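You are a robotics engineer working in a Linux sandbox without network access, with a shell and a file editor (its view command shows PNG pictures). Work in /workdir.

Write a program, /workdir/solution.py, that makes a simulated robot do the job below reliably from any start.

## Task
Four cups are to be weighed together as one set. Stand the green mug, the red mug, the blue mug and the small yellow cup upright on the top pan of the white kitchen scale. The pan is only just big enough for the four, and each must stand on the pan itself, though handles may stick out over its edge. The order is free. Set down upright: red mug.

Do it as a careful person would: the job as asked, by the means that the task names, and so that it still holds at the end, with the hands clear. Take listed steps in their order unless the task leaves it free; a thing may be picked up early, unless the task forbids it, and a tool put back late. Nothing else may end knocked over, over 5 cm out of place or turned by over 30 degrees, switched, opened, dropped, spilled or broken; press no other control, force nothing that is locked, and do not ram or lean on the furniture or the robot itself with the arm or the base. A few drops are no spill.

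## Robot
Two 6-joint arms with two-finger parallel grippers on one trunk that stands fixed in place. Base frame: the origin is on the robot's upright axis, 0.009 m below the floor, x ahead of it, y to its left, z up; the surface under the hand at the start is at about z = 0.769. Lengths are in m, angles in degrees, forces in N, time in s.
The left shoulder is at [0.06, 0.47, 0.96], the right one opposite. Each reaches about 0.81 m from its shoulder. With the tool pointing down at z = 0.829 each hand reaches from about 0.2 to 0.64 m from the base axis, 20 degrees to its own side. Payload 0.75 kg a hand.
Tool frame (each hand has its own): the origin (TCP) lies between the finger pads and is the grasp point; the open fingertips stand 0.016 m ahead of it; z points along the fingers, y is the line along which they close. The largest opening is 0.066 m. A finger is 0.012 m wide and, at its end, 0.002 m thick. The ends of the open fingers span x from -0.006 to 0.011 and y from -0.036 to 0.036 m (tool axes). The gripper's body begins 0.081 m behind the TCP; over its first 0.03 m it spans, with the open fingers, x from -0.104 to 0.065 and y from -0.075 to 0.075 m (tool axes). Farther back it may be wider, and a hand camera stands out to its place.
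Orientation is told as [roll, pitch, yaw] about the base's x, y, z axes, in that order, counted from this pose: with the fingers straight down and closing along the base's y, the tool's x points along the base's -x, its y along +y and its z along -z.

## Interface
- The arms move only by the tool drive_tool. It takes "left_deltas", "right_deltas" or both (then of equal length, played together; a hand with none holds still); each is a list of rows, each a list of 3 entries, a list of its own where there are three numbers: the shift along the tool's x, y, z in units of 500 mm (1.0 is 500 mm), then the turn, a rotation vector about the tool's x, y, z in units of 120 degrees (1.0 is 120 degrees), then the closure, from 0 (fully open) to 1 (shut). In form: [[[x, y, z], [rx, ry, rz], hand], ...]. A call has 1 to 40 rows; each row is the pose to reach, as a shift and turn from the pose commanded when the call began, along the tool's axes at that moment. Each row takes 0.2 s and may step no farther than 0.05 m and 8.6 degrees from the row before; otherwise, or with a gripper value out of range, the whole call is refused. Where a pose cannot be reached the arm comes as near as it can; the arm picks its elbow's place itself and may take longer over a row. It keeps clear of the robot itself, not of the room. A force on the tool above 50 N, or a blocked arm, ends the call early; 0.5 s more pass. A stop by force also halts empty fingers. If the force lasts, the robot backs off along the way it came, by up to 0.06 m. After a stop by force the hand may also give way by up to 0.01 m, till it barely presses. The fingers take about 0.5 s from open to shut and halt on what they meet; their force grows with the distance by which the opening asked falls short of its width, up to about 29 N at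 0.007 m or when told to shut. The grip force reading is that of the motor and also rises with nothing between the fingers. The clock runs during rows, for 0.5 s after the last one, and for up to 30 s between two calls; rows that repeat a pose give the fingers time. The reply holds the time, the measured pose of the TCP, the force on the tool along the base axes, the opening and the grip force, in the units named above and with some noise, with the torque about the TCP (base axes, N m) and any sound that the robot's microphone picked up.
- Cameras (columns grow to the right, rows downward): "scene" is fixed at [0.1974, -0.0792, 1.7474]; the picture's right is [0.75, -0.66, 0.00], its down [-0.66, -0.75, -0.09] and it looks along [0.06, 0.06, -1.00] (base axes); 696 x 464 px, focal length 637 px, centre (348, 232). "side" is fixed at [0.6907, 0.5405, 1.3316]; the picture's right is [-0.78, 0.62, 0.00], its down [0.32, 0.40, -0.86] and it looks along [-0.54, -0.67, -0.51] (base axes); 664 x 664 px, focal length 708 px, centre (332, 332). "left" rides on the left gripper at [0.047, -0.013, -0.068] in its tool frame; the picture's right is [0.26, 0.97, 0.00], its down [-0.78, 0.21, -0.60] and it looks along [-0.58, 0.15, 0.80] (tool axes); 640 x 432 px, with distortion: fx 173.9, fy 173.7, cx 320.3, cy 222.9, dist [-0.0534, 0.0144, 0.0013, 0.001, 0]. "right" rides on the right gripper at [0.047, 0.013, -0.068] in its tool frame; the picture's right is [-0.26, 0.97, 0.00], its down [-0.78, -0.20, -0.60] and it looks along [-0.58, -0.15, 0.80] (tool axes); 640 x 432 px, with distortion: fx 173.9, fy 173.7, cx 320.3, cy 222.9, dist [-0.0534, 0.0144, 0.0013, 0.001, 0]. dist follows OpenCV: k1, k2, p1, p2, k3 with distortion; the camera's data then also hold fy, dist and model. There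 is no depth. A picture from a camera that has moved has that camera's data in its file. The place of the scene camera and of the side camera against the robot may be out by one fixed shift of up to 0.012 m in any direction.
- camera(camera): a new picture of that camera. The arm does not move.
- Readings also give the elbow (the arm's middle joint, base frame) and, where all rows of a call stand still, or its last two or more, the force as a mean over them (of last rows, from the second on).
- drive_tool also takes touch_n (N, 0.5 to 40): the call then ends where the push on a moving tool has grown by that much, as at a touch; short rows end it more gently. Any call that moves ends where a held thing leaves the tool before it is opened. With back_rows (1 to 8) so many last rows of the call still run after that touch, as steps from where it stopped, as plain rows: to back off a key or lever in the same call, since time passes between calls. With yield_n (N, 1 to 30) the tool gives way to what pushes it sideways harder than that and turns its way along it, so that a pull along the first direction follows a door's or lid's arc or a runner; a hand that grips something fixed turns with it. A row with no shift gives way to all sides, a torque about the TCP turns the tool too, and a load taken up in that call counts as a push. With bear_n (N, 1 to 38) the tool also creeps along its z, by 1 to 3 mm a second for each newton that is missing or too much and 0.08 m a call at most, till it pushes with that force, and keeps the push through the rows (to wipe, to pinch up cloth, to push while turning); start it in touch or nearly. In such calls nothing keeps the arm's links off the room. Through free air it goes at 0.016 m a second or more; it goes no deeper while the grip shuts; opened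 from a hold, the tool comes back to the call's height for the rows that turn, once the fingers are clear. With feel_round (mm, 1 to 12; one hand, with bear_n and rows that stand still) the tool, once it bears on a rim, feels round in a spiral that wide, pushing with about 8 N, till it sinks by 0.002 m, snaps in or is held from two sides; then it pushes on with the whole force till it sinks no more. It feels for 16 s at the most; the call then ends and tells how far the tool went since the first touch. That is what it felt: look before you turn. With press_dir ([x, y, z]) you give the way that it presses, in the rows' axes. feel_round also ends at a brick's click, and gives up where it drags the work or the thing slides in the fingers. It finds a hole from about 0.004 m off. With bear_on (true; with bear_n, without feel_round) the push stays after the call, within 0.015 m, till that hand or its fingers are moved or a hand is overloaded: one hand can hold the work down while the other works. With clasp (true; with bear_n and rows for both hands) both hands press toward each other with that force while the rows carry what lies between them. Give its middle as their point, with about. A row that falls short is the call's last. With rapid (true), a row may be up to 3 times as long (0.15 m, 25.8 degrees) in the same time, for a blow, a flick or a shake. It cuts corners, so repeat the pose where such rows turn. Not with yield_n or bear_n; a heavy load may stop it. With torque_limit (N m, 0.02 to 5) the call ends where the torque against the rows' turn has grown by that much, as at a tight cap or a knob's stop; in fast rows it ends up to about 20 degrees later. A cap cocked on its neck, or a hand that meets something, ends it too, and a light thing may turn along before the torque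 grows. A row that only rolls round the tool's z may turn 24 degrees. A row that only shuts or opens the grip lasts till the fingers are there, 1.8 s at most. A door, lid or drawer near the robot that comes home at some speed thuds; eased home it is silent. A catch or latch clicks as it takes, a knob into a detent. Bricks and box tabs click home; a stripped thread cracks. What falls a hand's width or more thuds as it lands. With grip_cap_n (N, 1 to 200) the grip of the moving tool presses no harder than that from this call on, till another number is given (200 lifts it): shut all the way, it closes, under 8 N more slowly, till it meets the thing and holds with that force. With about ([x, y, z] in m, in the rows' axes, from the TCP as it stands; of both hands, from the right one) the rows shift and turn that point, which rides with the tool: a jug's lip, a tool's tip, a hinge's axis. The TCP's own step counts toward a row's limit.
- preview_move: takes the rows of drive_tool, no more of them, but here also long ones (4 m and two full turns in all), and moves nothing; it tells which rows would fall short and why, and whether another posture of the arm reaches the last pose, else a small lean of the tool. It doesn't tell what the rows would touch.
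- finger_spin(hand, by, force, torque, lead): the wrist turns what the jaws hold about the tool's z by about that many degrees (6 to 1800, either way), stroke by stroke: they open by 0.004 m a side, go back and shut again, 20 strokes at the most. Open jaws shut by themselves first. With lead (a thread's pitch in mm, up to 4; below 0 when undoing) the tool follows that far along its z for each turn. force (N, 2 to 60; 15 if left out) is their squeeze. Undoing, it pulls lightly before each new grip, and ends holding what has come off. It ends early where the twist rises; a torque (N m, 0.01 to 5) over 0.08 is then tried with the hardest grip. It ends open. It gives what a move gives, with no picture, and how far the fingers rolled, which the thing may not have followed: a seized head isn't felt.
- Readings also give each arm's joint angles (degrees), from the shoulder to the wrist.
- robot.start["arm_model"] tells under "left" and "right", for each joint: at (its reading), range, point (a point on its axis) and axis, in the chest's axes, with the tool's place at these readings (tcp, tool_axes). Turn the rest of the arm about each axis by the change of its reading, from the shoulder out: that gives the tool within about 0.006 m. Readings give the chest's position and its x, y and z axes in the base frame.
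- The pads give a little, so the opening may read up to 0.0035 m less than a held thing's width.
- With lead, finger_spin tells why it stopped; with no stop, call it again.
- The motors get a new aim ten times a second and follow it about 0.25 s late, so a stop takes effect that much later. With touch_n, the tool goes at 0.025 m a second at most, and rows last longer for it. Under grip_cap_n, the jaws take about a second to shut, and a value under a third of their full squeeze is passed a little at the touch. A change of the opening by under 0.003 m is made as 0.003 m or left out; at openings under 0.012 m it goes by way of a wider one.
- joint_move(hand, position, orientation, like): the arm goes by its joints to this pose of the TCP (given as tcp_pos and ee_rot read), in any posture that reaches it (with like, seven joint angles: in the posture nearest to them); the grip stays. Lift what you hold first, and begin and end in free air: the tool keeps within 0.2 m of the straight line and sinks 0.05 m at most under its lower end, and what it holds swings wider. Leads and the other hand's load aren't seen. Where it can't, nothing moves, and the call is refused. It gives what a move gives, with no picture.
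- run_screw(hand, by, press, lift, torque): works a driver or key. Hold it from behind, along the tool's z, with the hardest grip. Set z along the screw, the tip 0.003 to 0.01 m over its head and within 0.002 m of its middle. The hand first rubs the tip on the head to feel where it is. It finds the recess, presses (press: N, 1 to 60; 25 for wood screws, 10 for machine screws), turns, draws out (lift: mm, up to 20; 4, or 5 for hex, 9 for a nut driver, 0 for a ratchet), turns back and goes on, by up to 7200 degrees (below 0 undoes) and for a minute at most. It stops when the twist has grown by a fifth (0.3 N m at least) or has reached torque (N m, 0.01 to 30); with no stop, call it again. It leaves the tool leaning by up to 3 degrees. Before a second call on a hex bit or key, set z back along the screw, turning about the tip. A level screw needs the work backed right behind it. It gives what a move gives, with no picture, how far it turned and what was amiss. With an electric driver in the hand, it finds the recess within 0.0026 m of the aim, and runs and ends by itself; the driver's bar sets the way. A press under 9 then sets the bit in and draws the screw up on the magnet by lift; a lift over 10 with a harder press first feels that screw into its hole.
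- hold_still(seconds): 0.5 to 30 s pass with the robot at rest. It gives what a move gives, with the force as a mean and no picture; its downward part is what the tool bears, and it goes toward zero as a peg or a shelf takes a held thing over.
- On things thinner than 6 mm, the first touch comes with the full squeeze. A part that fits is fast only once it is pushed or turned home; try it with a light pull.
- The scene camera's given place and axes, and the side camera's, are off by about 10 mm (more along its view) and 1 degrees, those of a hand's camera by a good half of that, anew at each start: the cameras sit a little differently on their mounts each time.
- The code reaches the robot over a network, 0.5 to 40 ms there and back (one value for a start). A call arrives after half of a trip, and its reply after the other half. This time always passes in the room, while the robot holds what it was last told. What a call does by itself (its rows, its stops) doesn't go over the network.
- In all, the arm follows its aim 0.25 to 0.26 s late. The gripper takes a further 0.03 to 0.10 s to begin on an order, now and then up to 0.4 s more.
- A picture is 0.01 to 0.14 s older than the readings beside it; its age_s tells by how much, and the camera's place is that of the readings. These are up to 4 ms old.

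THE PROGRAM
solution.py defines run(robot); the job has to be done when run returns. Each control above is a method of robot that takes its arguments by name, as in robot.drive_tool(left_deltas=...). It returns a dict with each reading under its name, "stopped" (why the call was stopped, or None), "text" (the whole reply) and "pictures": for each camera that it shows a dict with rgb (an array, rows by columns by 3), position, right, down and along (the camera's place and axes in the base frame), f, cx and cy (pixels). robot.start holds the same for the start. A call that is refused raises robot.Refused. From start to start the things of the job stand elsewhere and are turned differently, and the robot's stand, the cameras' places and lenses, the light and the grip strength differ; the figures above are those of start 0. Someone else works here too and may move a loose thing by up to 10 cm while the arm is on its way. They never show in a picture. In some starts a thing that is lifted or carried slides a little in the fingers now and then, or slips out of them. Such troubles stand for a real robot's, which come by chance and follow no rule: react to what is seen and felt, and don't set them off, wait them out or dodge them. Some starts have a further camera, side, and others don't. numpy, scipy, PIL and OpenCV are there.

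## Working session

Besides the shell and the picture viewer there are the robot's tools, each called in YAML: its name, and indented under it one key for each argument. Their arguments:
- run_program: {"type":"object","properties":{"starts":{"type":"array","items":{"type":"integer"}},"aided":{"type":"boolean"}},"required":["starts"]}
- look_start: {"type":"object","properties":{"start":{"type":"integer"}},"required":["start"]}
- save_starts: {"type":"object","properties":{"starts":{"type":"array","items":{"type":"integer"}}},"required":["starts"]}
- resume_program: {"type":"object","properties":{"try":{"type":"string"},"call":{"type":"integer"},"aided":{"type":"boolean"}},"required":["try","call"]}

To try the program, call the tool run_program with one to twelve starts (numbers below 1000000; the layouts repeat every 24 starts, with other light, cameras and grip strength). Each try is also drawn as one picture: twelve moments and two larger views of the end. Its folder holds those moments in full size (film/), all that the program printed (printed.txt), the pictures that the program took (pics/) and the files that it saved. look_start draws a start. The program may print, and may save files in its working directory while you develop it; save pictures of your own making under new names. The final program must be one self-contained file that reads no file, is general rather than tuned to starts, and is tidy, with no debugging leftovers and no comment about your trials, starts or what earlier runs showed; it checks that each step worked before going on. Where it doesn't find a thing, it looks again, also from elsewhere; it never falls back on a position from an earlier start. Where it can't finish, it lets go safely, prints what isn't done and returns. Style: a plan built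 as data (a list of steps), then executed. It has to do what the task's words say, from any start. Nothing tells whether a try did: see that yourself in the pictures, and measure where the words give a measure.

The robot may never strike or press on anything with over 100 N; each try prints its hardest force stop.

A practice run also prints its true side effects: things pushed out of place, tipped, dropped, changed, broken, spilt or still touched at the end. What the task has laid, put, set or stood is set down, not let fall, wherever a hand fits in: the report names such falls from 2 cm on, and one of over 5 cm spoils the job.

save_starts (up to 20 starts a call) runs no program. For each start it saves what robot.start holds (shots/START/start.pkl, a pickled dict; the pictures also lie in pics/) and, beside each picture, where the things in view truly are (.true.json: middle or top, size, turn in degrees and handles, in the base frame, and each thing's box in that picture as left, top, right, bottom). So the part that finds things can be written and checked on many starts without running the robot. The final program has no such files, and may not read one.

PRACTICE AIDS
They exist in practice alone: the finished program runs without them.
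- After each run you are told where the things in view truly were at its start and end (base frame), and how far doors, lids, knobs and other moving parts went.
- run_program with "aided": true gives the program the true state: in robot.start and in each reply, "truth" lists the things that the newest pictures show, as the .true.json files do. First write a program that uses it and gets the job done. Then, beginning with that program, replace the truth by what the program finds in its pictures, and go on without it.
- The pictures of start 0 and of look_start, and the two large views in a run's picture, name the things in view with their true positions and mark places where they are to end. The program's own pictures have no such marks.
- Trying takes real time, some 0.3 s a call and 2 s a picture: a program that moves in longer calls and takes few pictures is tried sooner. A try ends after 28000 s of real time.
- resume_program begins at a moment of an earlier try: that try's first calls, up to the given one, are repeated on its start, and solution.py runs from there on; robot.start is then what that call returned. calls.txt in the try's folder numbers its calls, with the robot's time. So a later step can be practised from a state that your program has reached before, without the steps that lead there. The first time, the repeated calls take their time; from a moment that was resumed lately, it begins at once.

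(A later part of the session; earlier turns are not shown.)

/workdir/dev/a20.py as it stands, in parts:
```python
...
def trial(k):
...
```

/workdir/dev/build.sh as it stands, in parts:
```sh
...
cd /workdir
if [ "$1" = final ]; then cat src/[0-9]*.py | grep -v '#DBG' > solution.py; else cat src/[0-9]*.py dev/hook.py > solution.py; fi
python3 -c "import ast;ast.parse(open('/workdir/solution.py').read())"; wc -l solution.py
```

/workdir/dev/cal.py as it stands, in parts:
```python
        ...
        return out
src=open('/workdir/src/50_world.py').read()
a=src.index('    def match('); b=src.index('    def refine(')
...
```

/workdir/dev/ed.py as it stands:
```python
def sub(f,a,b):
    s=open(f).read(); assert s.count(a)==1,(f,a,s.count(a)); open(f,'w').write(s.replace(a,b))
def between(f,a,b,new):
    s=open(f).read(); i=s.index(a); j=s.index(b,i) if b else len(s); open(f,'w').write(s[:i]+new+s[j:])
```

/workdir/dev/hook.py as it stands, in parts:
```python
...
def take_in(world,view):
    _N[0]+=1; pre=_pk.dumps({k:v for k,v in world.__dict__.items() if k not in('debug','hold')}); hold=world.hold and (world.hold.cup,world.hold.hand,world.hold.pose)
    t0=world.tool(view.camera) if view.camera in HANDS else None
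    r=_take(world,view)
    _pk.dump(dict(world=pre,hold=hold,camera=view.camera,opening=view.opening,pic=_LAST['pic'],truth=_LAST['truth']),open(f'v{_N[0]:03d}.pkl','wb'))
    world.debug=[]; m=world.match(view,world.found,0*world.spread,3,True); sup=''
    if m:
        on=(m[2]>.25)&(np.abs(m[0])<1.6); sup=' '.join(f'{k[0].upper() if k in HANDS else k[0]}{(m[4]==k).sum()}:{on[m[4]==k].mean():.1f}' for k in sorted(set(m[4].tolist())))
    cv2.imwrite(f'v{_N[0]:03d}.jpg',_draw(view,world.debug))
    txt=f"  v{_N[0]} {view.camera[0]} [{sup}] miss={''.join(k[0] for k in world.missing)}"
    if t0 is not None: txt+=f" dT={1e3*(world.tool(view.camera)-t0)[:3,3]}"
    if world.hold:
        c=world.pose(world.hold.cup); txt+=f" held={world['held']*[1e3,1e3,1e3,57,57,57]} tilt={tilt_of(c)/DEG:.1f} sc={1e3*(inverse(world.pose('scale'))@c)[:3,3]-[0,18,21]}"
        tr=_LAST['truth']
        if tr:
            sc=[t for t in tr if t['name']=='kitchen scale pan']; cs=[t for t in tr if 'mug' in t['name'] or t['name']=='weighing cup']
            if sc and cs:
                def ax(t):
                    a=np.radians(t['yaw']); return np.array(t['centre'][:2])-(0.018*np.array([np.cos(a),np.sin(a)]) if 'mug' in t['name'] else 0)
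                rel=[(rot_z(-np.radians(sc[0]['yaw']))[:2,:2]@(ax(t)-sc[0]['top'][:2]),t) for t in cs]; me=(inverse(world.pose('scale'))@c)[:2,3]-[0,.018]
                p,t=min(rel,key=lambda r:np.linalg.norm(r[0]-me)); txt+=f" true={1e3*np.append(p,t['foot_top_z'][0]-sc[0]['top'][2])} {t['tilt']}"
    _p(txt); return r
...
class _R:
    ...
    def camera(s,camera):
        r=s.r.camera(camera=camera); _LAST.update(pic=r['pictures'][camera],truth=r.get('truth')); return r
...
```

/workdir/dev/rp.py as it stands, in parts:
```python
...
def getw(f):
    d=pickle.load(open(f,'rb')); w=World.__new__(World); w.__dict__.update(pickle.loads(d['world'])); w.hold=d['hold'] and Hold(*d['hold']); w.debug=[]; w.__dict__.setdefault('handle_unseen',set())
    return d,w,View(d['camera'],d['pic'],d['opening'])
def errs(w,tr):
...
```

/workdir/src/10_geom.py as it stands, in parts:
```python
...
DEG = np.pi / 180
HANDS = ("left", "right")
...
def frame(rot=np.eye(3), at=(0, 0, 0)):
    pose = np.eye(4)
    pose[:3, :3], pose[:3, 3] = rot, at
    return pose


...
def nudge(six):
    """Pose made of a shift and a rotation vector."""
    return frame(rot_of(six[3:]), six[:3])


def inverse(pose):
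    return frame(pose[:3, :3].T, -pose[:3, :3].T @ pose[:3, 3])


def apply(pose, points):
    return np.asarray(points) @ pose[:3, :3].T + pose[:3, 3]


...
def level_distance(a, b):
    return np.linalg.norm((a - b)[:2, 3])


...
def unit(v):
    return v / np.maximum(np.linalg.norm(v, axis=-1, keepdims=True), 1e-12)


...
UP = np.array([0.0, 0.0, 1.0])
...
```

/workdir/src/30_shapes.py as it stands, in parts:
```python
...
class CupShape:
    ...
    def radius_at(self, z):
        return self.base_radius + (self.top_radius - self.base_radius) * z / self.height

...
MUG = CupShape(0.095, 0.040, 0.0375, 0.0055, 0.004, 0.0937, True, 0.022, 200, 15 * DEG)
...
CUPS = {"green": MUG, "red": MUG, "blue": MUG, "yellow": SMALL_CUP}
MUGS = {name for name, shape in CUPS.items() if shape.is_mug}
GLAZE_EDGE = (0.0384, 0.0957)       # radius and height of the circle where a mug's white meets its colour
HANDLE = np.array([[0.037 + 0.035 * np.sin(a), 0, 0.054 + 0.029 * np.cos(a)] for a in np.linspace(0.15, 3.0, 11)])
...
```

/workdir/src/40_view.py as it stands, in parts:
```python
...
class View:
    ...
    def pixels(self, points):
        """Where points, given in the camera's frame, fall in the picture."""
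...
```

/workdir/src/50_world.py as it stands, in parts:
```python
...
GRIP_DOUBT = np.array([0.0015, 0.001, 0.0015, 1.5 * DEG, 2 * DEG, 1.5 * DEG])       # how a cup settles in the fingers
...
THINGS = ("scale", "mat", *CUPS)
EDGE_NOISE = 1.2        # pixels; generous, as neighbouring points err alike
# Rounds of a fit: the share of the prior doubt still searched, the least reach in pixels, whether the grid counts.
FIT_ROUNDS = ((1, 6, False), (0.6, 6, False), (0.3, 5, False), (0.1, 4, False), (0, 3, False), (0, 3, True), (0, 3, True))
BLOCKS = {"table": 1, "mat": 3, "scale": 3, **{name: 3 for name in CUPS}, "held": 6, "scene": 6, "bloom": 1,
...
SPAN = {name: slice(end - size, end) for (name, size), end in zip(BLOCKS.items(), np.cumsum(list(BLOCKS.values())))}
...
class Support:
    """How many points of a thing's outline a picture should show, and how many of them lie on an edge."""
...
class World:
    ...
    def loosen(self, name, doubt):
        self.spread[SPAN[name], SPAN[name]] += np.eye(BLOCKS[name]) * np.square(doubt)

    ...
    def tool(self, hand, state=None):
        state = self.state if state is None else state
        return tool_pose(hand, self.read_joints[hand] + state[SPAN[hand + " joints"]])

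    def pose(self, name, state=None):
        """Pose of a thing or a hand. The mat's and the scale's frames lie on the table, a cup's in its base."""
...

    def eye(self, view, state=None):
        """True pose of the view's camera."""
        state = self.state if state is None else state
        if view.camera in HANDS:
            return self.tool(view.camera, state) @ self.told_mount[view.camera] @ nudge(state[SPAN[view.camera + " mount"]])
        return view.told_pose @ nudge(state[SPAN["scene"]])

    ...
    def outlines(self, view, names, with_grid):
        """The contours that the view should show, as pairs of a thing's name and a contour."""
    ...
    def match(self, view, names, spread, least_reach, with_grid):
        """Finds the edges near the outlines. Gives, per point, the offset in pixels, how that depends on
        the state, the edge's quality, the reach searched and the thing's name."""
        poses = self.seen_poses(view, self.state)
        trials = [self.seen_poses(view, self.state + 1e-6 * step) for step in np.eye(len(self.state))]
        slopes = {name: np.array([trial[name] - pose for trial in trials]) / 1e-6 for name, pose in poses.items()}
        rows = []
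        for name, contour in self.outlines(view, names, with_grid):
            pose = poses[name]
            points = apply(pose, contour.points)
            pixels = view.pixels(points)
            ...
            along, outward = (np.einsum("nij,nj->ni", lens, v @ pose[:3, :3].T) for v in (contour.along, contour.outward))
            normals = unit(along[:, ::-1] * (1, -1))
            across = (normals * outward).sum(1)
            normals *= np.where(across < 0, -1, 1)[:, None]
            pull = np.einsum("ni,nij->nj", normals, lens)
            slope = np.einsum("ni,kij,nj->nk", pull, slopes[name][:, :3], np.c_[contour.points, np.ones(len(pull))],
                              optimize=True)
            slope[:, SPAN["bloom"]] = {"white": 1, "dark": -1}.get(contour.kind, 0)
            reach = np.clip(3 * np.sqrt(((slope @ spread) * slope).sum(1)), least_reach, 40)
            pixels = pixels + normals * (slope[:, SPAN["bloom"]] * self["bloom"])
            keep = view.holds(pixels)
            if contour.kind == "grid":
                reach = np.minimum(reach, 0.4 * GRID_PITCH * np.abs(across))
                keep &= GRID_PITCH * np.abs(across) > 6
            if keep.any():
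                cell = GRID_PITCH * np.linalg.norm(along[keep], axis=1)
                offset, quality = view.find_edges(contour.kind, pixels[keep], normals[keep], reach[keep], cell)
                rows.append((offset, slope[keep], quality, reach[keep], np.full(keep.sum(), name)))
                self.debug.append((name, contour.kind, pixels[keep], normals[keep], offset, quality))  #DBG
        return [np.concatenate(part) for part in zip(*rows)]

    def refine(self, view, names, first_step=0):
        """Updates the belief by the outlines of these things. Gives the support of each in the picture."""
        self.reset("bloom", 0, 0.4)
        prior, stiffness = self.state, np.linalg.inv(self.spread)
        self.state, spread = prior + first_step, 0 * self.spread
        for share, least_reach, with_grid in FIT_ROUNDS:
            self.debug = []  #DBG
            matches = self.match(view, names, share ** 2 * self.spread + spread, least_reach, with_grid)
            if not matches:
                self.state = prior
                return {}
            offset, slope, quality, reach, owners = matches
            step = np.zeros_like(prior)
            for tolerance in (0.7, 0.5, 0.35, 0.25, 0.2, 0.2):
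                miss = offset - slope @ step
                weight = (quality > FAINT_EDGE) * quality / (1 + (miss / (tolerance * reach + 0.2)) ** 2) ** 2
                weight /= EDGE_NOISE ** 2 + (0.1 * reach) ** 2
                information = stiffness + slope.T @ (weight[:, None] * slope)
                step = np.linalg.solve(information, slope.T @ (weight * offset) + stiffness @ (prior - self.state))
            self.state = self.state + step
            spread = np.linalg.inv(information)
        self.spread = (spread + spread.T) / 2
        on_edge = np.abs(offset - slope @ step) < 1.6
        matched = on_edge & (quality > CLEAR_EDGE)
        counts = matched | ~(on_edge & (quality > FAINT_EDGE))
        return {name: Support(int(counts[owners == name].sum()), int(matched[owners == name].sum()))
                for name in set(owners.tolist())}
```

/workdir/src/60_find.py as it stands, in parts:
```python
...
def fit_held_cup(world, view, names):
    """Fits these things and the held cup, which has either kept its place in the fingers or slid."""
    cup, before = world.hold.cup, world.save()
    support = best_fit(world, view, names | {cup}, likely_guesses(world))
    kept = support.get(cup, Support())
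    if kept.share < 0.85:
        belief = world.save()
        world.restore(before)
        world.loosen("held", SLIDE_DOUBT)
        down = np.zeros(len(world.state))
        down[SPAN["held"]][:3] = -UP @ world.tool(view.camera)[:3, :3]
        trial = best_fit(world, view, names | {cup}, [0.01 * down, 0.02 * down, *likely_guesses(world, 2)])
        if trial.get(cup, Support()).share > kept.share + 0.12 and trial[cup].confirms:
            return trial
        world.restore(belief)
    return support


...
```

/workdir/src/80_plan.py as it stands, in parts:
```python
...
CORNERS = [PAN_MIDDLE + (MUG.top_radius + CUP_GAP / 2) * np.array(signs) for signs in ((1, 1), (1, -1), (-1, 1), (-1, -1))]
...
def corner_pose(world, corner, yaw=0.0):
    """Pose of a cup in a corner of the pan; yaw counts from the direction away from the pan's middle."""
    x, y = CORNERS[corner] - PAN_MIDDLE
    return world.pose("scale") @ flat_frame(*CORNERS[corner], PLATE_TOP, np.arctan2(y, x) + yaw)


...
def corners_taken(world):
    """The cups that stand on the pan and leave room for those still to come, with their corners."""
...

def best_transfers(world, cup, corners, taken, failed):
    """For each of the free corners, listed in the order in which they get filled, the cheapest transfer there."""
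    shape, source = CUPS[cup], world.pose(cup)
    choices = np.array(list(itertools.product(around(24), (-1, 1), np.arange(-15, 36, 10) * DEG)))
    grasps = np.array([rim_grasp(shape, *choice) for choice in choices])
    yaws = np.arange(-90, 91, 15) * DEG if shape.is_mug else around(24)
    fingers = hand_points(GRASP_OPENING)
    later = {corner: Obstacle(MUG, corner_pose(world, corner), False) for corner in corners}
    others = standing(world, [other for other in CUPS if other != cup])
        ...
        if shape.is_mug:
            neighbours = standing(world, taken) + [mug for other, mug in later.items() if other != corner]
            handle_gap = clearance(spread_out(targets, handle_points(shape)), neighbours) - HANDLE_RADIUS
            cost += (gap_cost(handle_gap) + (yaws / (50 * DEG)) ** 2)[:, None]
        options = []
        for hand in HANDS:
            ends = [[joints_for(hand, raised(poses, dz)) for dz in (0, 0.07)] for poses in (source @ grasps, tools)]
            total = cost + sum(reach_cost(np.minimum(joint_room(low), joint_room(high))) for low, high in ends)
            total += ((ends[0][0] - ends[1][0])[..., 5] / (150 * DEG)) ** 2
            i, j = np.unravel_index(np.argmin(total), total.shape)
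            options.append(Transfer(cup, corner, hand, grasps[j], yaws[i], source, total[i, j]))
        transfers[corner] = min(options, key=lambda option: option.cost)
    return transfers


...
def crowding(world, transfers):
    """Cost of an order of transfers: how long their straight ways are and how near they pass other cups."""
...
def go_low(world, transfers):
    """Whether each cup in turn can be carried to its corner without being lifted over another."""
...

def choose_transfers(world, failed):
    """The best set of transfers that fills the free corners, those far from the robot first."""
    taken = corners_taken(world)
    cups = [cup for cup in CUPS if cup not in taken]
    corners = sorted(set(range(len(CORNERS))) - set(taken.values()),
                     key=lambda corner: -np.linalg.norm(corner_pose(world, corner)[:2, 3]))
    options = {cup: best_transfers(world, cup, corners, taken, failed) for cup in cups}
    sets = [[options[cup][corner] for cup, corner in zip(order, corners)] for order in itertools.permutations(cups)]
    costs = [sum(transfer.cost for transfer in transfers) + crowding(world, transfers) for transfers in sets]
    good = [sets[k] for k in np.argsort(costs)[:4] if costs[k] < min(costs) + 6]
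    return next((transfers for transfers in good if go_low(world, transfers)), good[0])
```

View /tmp/m.png

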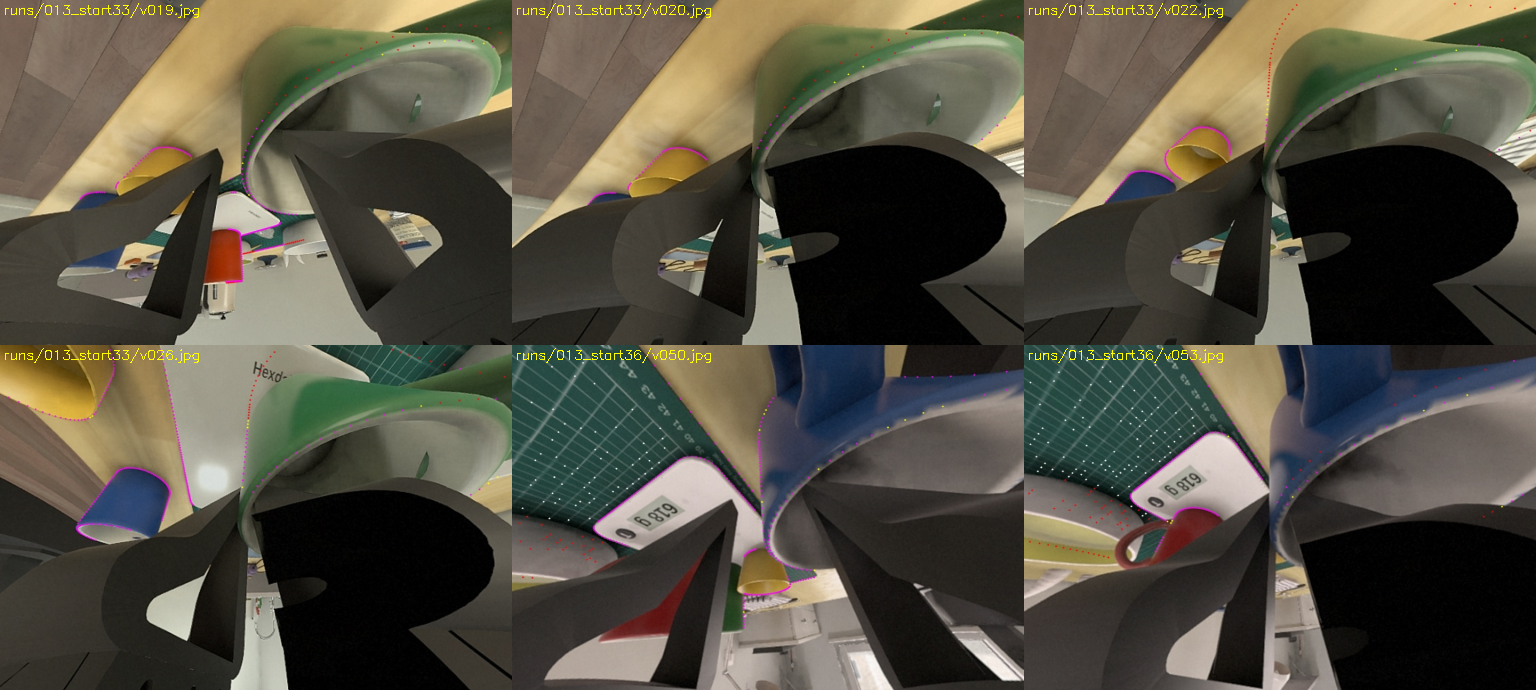

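```bash
cd /workdir && export OMP_NUM_THREADS=1; python - <<'E'
import sys; sys.path.insert(0,'dev')
from ed import *
W='src/50_world.py'
sub(W,'''EDGE_NOISE = 1.2        # pixels; generous, as neighbouring points err alike
''','''EDGE_NOISE = 1.2        # pixels; generous, as neighbouring points err alike
SHAPE_ERROR = 0.0004    # how far a true edge may lie from that of the shape
''')
sub(W,'''        the state, the edge's quality, the reach searched and the thing's name."""''','''        the state, the edge's quality, the reach searched, the shape's error in pixels and the thing's name."""''')
sub(W,'''            reach = np.clip(3 * np.sqrt(((slope @ spread) * slope).sum(1)), least_reach, 40)
''','''            slack = SHAPE_ERROR * np.linalg.norm(pull, axis=1) * (name in CUPS)
            reach = np.clip(3 * np.sqrt(((slope @ spread) * slope).sum(1)), np.hypot(least_reach, slack), 40)
''')
sub(W,'quality, reach[keep], np.full','quality, reach[keep], slack[keep], np.full')
sub(W,'offset, slope, quality, reach, owners = matches','offset, slope, quality, reach, slack, owners = matches')
sub(W,'weight /= EDGE_NOISE ** 2 + (0.1 * reach) ** 2','weight /= EDGE_NOISE ** 2 + (0.1 * reach) ** 2 + (0.5 * slack) ** 2')
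sub(W,'(miss / (tolerance * reach + 0.2))','(miss / (tolerance * reach + 0.2 + 0.2 * slack))')
sub(W,'on_edge = np.abs(offset - slope @ step) < 1.6','on_edge = np.abs(offset - slope @ step) < np.hypot(1.6, slack)')
sub('dev/hook.py',"(m[4]==k).sum()}:{on[m[4]==k].mean():.1f}' for k in sorted(set(m[4].tolist()))","(m[5]==k).sum()}:{on[m[5]==k].mean():.1f}' for k in sorted(set(m[5].tolist()))")
sub('dev/hook.py',"(np.abs(m[0])<1.6)","(np.abs(m[0])<np.hypot(1.6,m[4]))")
E
cat > dev/gl.py <<'E'
"""residual of the glaze edge against the view's elevation, and best GLAZE_EDGE per frame"""
import sys; sys.path.insert(0,'dev')
from rp import *
import rp
def one(f):
    d,w,v=getw(f); c=w.hold.cup; conf=take_in(w,v); e=errs(w,d['truth'])
    if c not in conf or c not in e or abs(e[c][0]).max()>3: return
    w.loosen('held',GRIP_DOUBT); w.refine(v,{c}); w.debug=[]
    off,sl,q,re,slack,ow=w.match(v,{c},0*w.spread,3,False); kinds=np.concatenate([[k]*len(p) for n,k,p,*_ in w.debug]); 
    cs=[ct for n,ct in w.outlines(v,{c},False) if ct.kind=='white']
    if not cs: return
    P=cs[0].points; T=inverse(w.eye(v))@w.pose(c); nr=[x for x in w.debug if x[1]=='white'][0][3]
    if len(nr)!=len(P): return
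    J=np.zeros((len(off),2))
    for i,dv in enumerate((unit(P*[1,1,0]),UP)): J[kinds=='white',i]=((v.pixels(apply(T,P+1e-6*dv))-v.pixels(apply(T,P)))*nr).sum(1)/1e-6
    A=np.c_[sl[:,SPAN['held']],sl[:,SPAN['bloom']]]; wt=(q>.25)*q/(1+(off/2.5)**2)
    H=A.T@(wt[:,None]*A)+np.diag([1e3]*3+[1]*3+[10]); B=A.T@(wt[:,None]*J); g=A.T@(wt*off)
    return c,J.T@(wt[:,None]*J)-B.T@np.linalg.solve(H,B),J.T@(wt*off)-B.T@np.linalg.solve(H,g),f
if __name__=='__main__':
    from multiprocessing import Pool
    fs=[]
    for run in sorted(glob.glob('runs/01[23]*')):
        cup=None
        for l in open(run+'/trace.txt'):
            if not l.startswith(' ') and len(l.split())>2: cup=l.split()[1]
            if l.startswith('  v') and l.split()[1]!='s' and 'held' in l and cup in MUGS and int(l.split()[0][1:])<90: fs.append(f"{run}/v{int(l.split()[0][1:]):03d}.pkl")
    R=[r for r in Pool(2).map(one,fs[::2],4) if r]
    for c in sorted(MUGS):
        S=[r for r in R if r[0]==c]; print(c,len(S),(1e4*np.linalg.solve(sum(r[1] for r in S),sum(r[2] for r in S))),'x0.1mm',1e4*np.sqrt(np.diag(np.linalg.inv(sum(r[1] for r in S)))))
E
time python dev/gl.py
```

```text
blue 59 [-0.7  2.5] x0.1mm [0.2 0.5]
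green 66 [-0.6  3.4] x0.1mm [0.2 0.6]
red 68 [-1.3  0.4] x0.1mm [0.2 0.6]
real	1m12.856s
user	2m9.480s
sys	0m0.795s
```

```bash
cd /workdir && export OMP_NUM_THREADS=1; cat dev/a19.py; python - <<'E'
import sys; sys.path.insert(0,'dev')
from ed import *
W='src/50_world.py'
sub(W,'''    def eye(self, view, state=None):
        """True pose of the view's camera."""
        state = self.state if state is None else state
        if view.camera in HANDS:
            return self.tool(view.camera, state) @ self.told_mount[view.camera] @ nudge(state[SPAN[view.camera + " mount"]])
''','''    def mount(self, hand, state=None):
        """Pose of a hand's camera in the tool's frame."""
        state = self.state if state is None else state
        return self.told_mount[hand] @ nudge(state[SPAN[hand + " mount"]])

    def eye(self, view, state=None):
        """True pose of the view's camera."""
        state = self.state if state is None else state
        if view.camera in HANDS:
            return self.tool(view.camera, state) @ self.mount(view.camera, state)
''')
sub('src/30_shapes.py','(0.0384, 0.0957)','(0.0383, 0.0958)')
sub('src/60_find.py','''        if trial.get(cup, Support()).share > kept.share + 0.12 and trial[cup].confirms:''','''        if trial.get(cup, Support()).share > (1 + kept.share) / 2 and trial[cup].confirms:''')
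P='src/80_plan.py'
sub(P,'''def best_transfers(''','''def view_cost(shape, eyes):
    """Cost of these places of a hand's camera, in the held cup's frame, for a poor view of its wall."""
    out = np.hypot(eyes[:, 0], eyes[:, 1]) - shape.radius_at(shape.height / 2)
    slant = np.arctan2(out, eyes[:, 2] - shape.height / 2) - shape.taper
    cost = (np.maximum(25 * DEG - slant, 0) / (4 * DEG)) ** 2
    if shape.is_mug:
        cost += (np.maximum(70 * DEG - np.abs(np.arctan2(eyes[:, 1], eyes[:, 0])), 0) / (30 * DEG)) ** 2
    return cost


def best_transfers(''')
sub(P,'''            total += ((ends''','''            total += view_cost(shape, (grasps @ world.mount(hand))[:, :3, 3])
            total += ((ends''')
between(P,'def choose_transfers',None,'''def filling_orders(world, cups, corners):
    """Orders in which to fill these corners: those far from the robot first; or, where two of the cups crowd
    one corner, first those that a single cup already stands in."""
    poses = {corner: corner_pose(world, corner) for corner in corners}
    crowd = {corner: sum(level_distance(pose, world.pose(cup)) < 2 * MUG.top_radius for cup in cups)
             for corner, pose in poses.items()}
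    far_first = sorted(corners, key=lambda corner: -np.linalg.norm(poses[corner][:2, 3]))
    yield far_first
    if any(count > 1 for count in crowd.values()):
        yield sorted(far_first, key=lambda corner: crowd[corner] or np.inf)


def choose_transfers(world, failed):
    """The best set of transfers that fills the free corners."""
    taken, sets = corners_taken(world), []
    cups = [cup for cup in CUPS if cup not in taken]
    for corners in filling_orders(world, cups, set(range(len(CORNERS))) - set(taken.values())):
        options = {cup: best_transfers(world, cup, corners, taken, failed) for cup in cups}
        sets += [[options[cup][corner] for cup, corner in zip(order, corners)] for order in itertools.permutations(cups)]
    costs = [sum(transfer.cost for transfer in transfers) + crowding(world, transfers) for transfers in sets]
    good = [sets[k] for k in np.argsort(costs)[:4] if costs[k] < min(costs) + 6]
    return next((transfers for transfers in good if go_low(world, transfers)), good[0])

''')
E
python dev/a19.py 0 12 > /tmp/o1 & python dev/a19.py 12 24 > /tmp/o2; wait; cat /tmp/o1 /tmp/o2 | cut -c1-220
```

```text
import sys; sys.path.insert(0,'/workdir/dev')
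from ld import *; load('80',globals())
np.set_printoptions(linewidth=200,precision=2,suppress=True)
def mk(s):
    st=pickle.load(open(f'/workdir/shots/{s}/start.pkl','rb')); L=layout(truth(s))
    W=World(st); W.reset('table',L['table'],.0005)
    for k in THINGS: W.reset(k,L[k],[.001,.001,.01]); W.found.add(k)
    return W
def sim(W):
    T=choose_transfers(W,[]); out=[]
    for t in T:
        src=W.pose(t.cup); G=src@t.grasp; W.read_joints[t.hand]=joints_for(t.hand,G); r0=joint_room(W.read_joints[t.hand]); W.take_hold(t.cup,t.hand)
        W.read_joints[t.hand]=joints_for(t.hand,raised(G,CARRY_LEVEL))
        goal=corner_pose(W,t.corner,t.yaw)
        way,ok=find_way(standing(W,[t.cup])[0],t.hand,t.grasp,raised(goal,CARRY_LEVEL-PLATE_TOP),standing(W,[c for c in CUPS if c!=t.cup]))
        if way is None: ok='X'; ln=0
        else: ln=np.linalg.norm(np.diff(way[:,:2,3],axis=0),axis=1).sum()
        W.read_joints[t.hand]=joints_for(t.hand,goal@t.grasp); r1=joint_room(W.read_joints[t.hand]); W.let_go(.001)
        lean=np.arcsin(np.clip(t.grasp[2,0],-1,1))
        out.append(f"{t.cup[0]}{t.corner}{t.hand[0].upper()} c{t.cost:.1f} l{-lean/DEG:.0f} y{t.yaw/DEG:.0f} r{r0/DEG:.0f}/{r1/DEG:.0f} w{ln:.2f}{'' if ok==True else ' HIGH' if ok==False else ' X'}")
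    return out
if __name__=='__main__':
  for s in range(int(sys.argv[1]),int(sys.argv[2])):
    t0=time.time(); print(s,' | '.join(sim(mk(s))),round(time.time()-t0),flush=True)
0 r1R c0.1 l15 y0 r15/17 w0.29 | g0L c0.6 l25 y15 r16/15 w0.25 | b3R c0.1 l15 y0 r21/22 w0.12 | y2L c0.0 l25 y225 r22/25 w0.13 11
1 g0R c0.0 l15 y0 r24/16 w0.26 | r1R c0.0 l15 y0 r15/29 w0.29 | y2R c0.0 l25 y255 r35/29 w0.13 | b3R c0.7 l15 y30 r15/27 w0.12 10
2 r1R c0.2 l15 y0 r23/16 w0.28 | y0L c2.7 l5 y315 r26/19 w0.20 | b3R c0.1 l15 y15 r29/18 w0.14 | g2L c0.1 l15 y0 r30/16 w0.19 10
3 r1R c0.3 l15 y15 r34/14 w0.29 | g0L c0.3 l15 y0 r25/23 w0.25 | b3R c0.1 l15 y0 r18/23 w0.12 | y2L c2.6 l5 y240 r25/31 w0.12 10
4 r1R c0.2 l15 y0 r25/18 w0.33 | g0L c0.8 l15 y-15 r14/18 w0.28 | b3R c0.1 l15 y0 r20/26 w0.12 | y2L c1.1 l15 y165 r15/24 w0.12 10
5 r1R c0.1 l15 y0 r14/22 w0.27 | g0R c0.1 l15 y0 r17/34 w0.25 | b3R c0.5 l15 y30 r30/37 w0.12 | y2L c2.0 l25 y270 r18/19 w0.12 11
6 r1R c0.1 l15 y0 r31/18 w0.29 | g0R c0.0 l15 y0 r14/17 w0.25 | b3R c0.1 l15 y0 r17/31 w0.13 | y2L c0.0 l25 y240 r21/16 w0.14 9
7 y0L c0.0 l25 y315 r15/22 w0.20 | r1L c0.0 l15 y0 r25/28 w0.29 | g2L c0.5 l15 y0 r23/32 w0.24 | b3L c0.2 l15 y15 r20/35 w0.12 10
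8 g0L c0.2 l15 y0 r36/15 w0.26 | r1R c0.2 l15 y-15 r14/14 w0.29 | y2R c0.0 l25 y210 r16/17 w0.14 | b3L c0.2 l15 y15 r21/24 w0.12 9
9 r1R c0.0 l15 y0 r16/29 w0.29 | g0R c0.0 l15 y0 r25/16 w0.25 | b3R c0.2 l15 y15 r15/34 w0.13 | y2R c0.0 l25 y195 r30/18 w0.12 10
10 b1L c1.2 l35 y-15 r24/12 w0.20 | g0L c0.2 l15 y15 r15/15 w0.25 | r3R c0.6 l15 y30 r39/15 w0.21 | y2L c0.0 l25 y240 r21/27 w0.14 9
11 y1R c0.6 l34 y60 r12/14 w0.25 | b0L c0.5 l15 y15 r10/19 w0.26 | r3R c0.4 l15 y30 r18/15 w0.23 | g2L c0.7 l15 y-30 r15/29 w0.20 9
12 g0L c0.2 l15 y0 r30/22 w0.28 | r1R c0.2 l15 y-15 r15/19 w0.29 | y2R c0.1 l15 y210 r17/15 w0.12 | b3L c0.2 l15 y15 r22/23 w0.12 11
13 y0L c0.0 l25 y330 r22/16 w0.18 | r1R c0.5 l25 y0 r29/12 w0.29 | g2L c0.1 l15 y-15 r17/14 w0.20 | b3L c0.2 l15 y15 r19/15 w0.12 9
14 r1R c0.1 l15 y0 r34/18 w0.29 | g0L c0.2 l15 y0 r15/14 w0.26 | b3R c0.1 l15 y0 r19/29 w0.12 | y2L c0.9 l15 y165 r16/22 w0.11 10
15 g0L c0.2 l15 y0 r33/14 w0.26 | r1R c1.7 l25 y0 r12/10 w0.29 | y2L c0.0 l25 y255 r22/17 w0.11 | b3L c0.2 l15 y15 r24/20 w0.12 9
16 b1R c0.2 l15 y-15 r19/19 w0.20 | g0L c0.3 l15 y15 r19/25 w0.25 | r3R c0.5 l15 y-15 r21/18 w0.32 | y2R c1.7 l15 y165 r24/14 w0.12 10
17 r1R c0.1 l15 y0 r31/17 w0.29 | g0R c0.1 l15 y0 r12/16 w0.25 | b3R c0.1 l15 y0 r16/30 w0.12 | y2L c0.0 l25 y240 r26/20 w0.13 10
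18 g0L c0.9 l15 y-15 r19/18 w0.24 | r1R c0.2 l15 y-15 r14/19 w0.29 | y2R c0.5 l15 y210 r25/18 w0.11 | b3L c0.2 l15 y15 r15/18 w0.12 10
19 r1R c0.0 l15 y0 r22/26 w0.29 | g0R c0.0 l15 y0 r30/20 w0.26 | b3R c0.2 l15 y15 r14/36 w0.12 | y2R c0.0 l25 y240 r28/29 w0.13 10
20 g0L c0.4 l15 y-30 r21/13 w0.27 | r1R c0.2 l15 y0 r14/13 w0.29 | y2L c0.1 l25 y270 r32/22 w0.15 | b3L c0.2 l15 y15 r19/25 w0.12 10
21 r1L c0.0 l15 y0 r14/17 w0.28 | g0L c0.0 l15 y0 r16/23 w0.25 | b3L c1.1 l25 y0 r16/22 w0.15 | y2L c0.1 l25 y165 r19/20 w0.12 10
22 y0R c0.0 l25 y330 r18/18 w0.20 | r1R c0.0 l15 y0 r18/27 w0.29 | g2R c0.0 l15 y0 r14/33 w0.19 | b3R c0.6 l15 y30 r16/29 w0.14 10
23 g0L c0.2 l15 y0 r38/17 w0.25 | r1R c0.2 l15 y0 r12/15 w0.27 | y2L c2.7 l5 y240 r21/30 w0.11 | b3L c0.2 l15 y15 r22/28 w0.12 10
```

```bash
cd /workdir && ls && ls src dev && cat dev/build.sh && wc -l src/*
```

```text
dev
pics
runs
shots
solution.py
src
start0
dev:
a1.py
a10.py
a11.py
a12.py
a13.py
a14.py
a15.py
a16.py
a17.py
a18.py
a19.py
a2.py
a20.py
a3.py
a4.py
a5.py
a6.py
a7.py
a8.py
a9.py
b1.py
b2.py
b3.py
build.sh
cal.py
cr.py
e1.py
e2.py
e3.py
ed.py
es.py
fs.py
gl.py
hd.py
hook.py
hz.py
k0.py
k1.py
ld.py
m0.png
m1.png
mm.py
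mont.py
o1.txt
o2.txt
p.png
post.py
rl.py
rp.py
rs.py
sl.py
sm.py
src_run010
src_run012
su.py
summ.py
tr.py
v0.py
viz.py
wb.py

src:
10_geom.py
20_kin.py
30_shapes.py
40_view.py
50_world.py
60_find.py
70_arm.py
80_plan.py
90_job.py
#!/bin/bash
cd /workdir
if [ "$1" = final ]; then cat src/[0-9]*.py | grep -v '#DBG' > solution.py; else cat src/[0-9]*.py dev/hook.py > solution.py; fi
python3 -c "import ast;ast.parse(open('/workdir/solution.py').read())"; wc -l solution.py
  116 src/10_geom.py
   46 src/20_kin.py
  192 src/30_shapes.py
   96 src/40_view.py
  259 src/50_world.py
  251 src/60_find.py
  142 src/70_arm.py
  253 src/80_plan.py
  401 src/90_job.py
 1756 total
```

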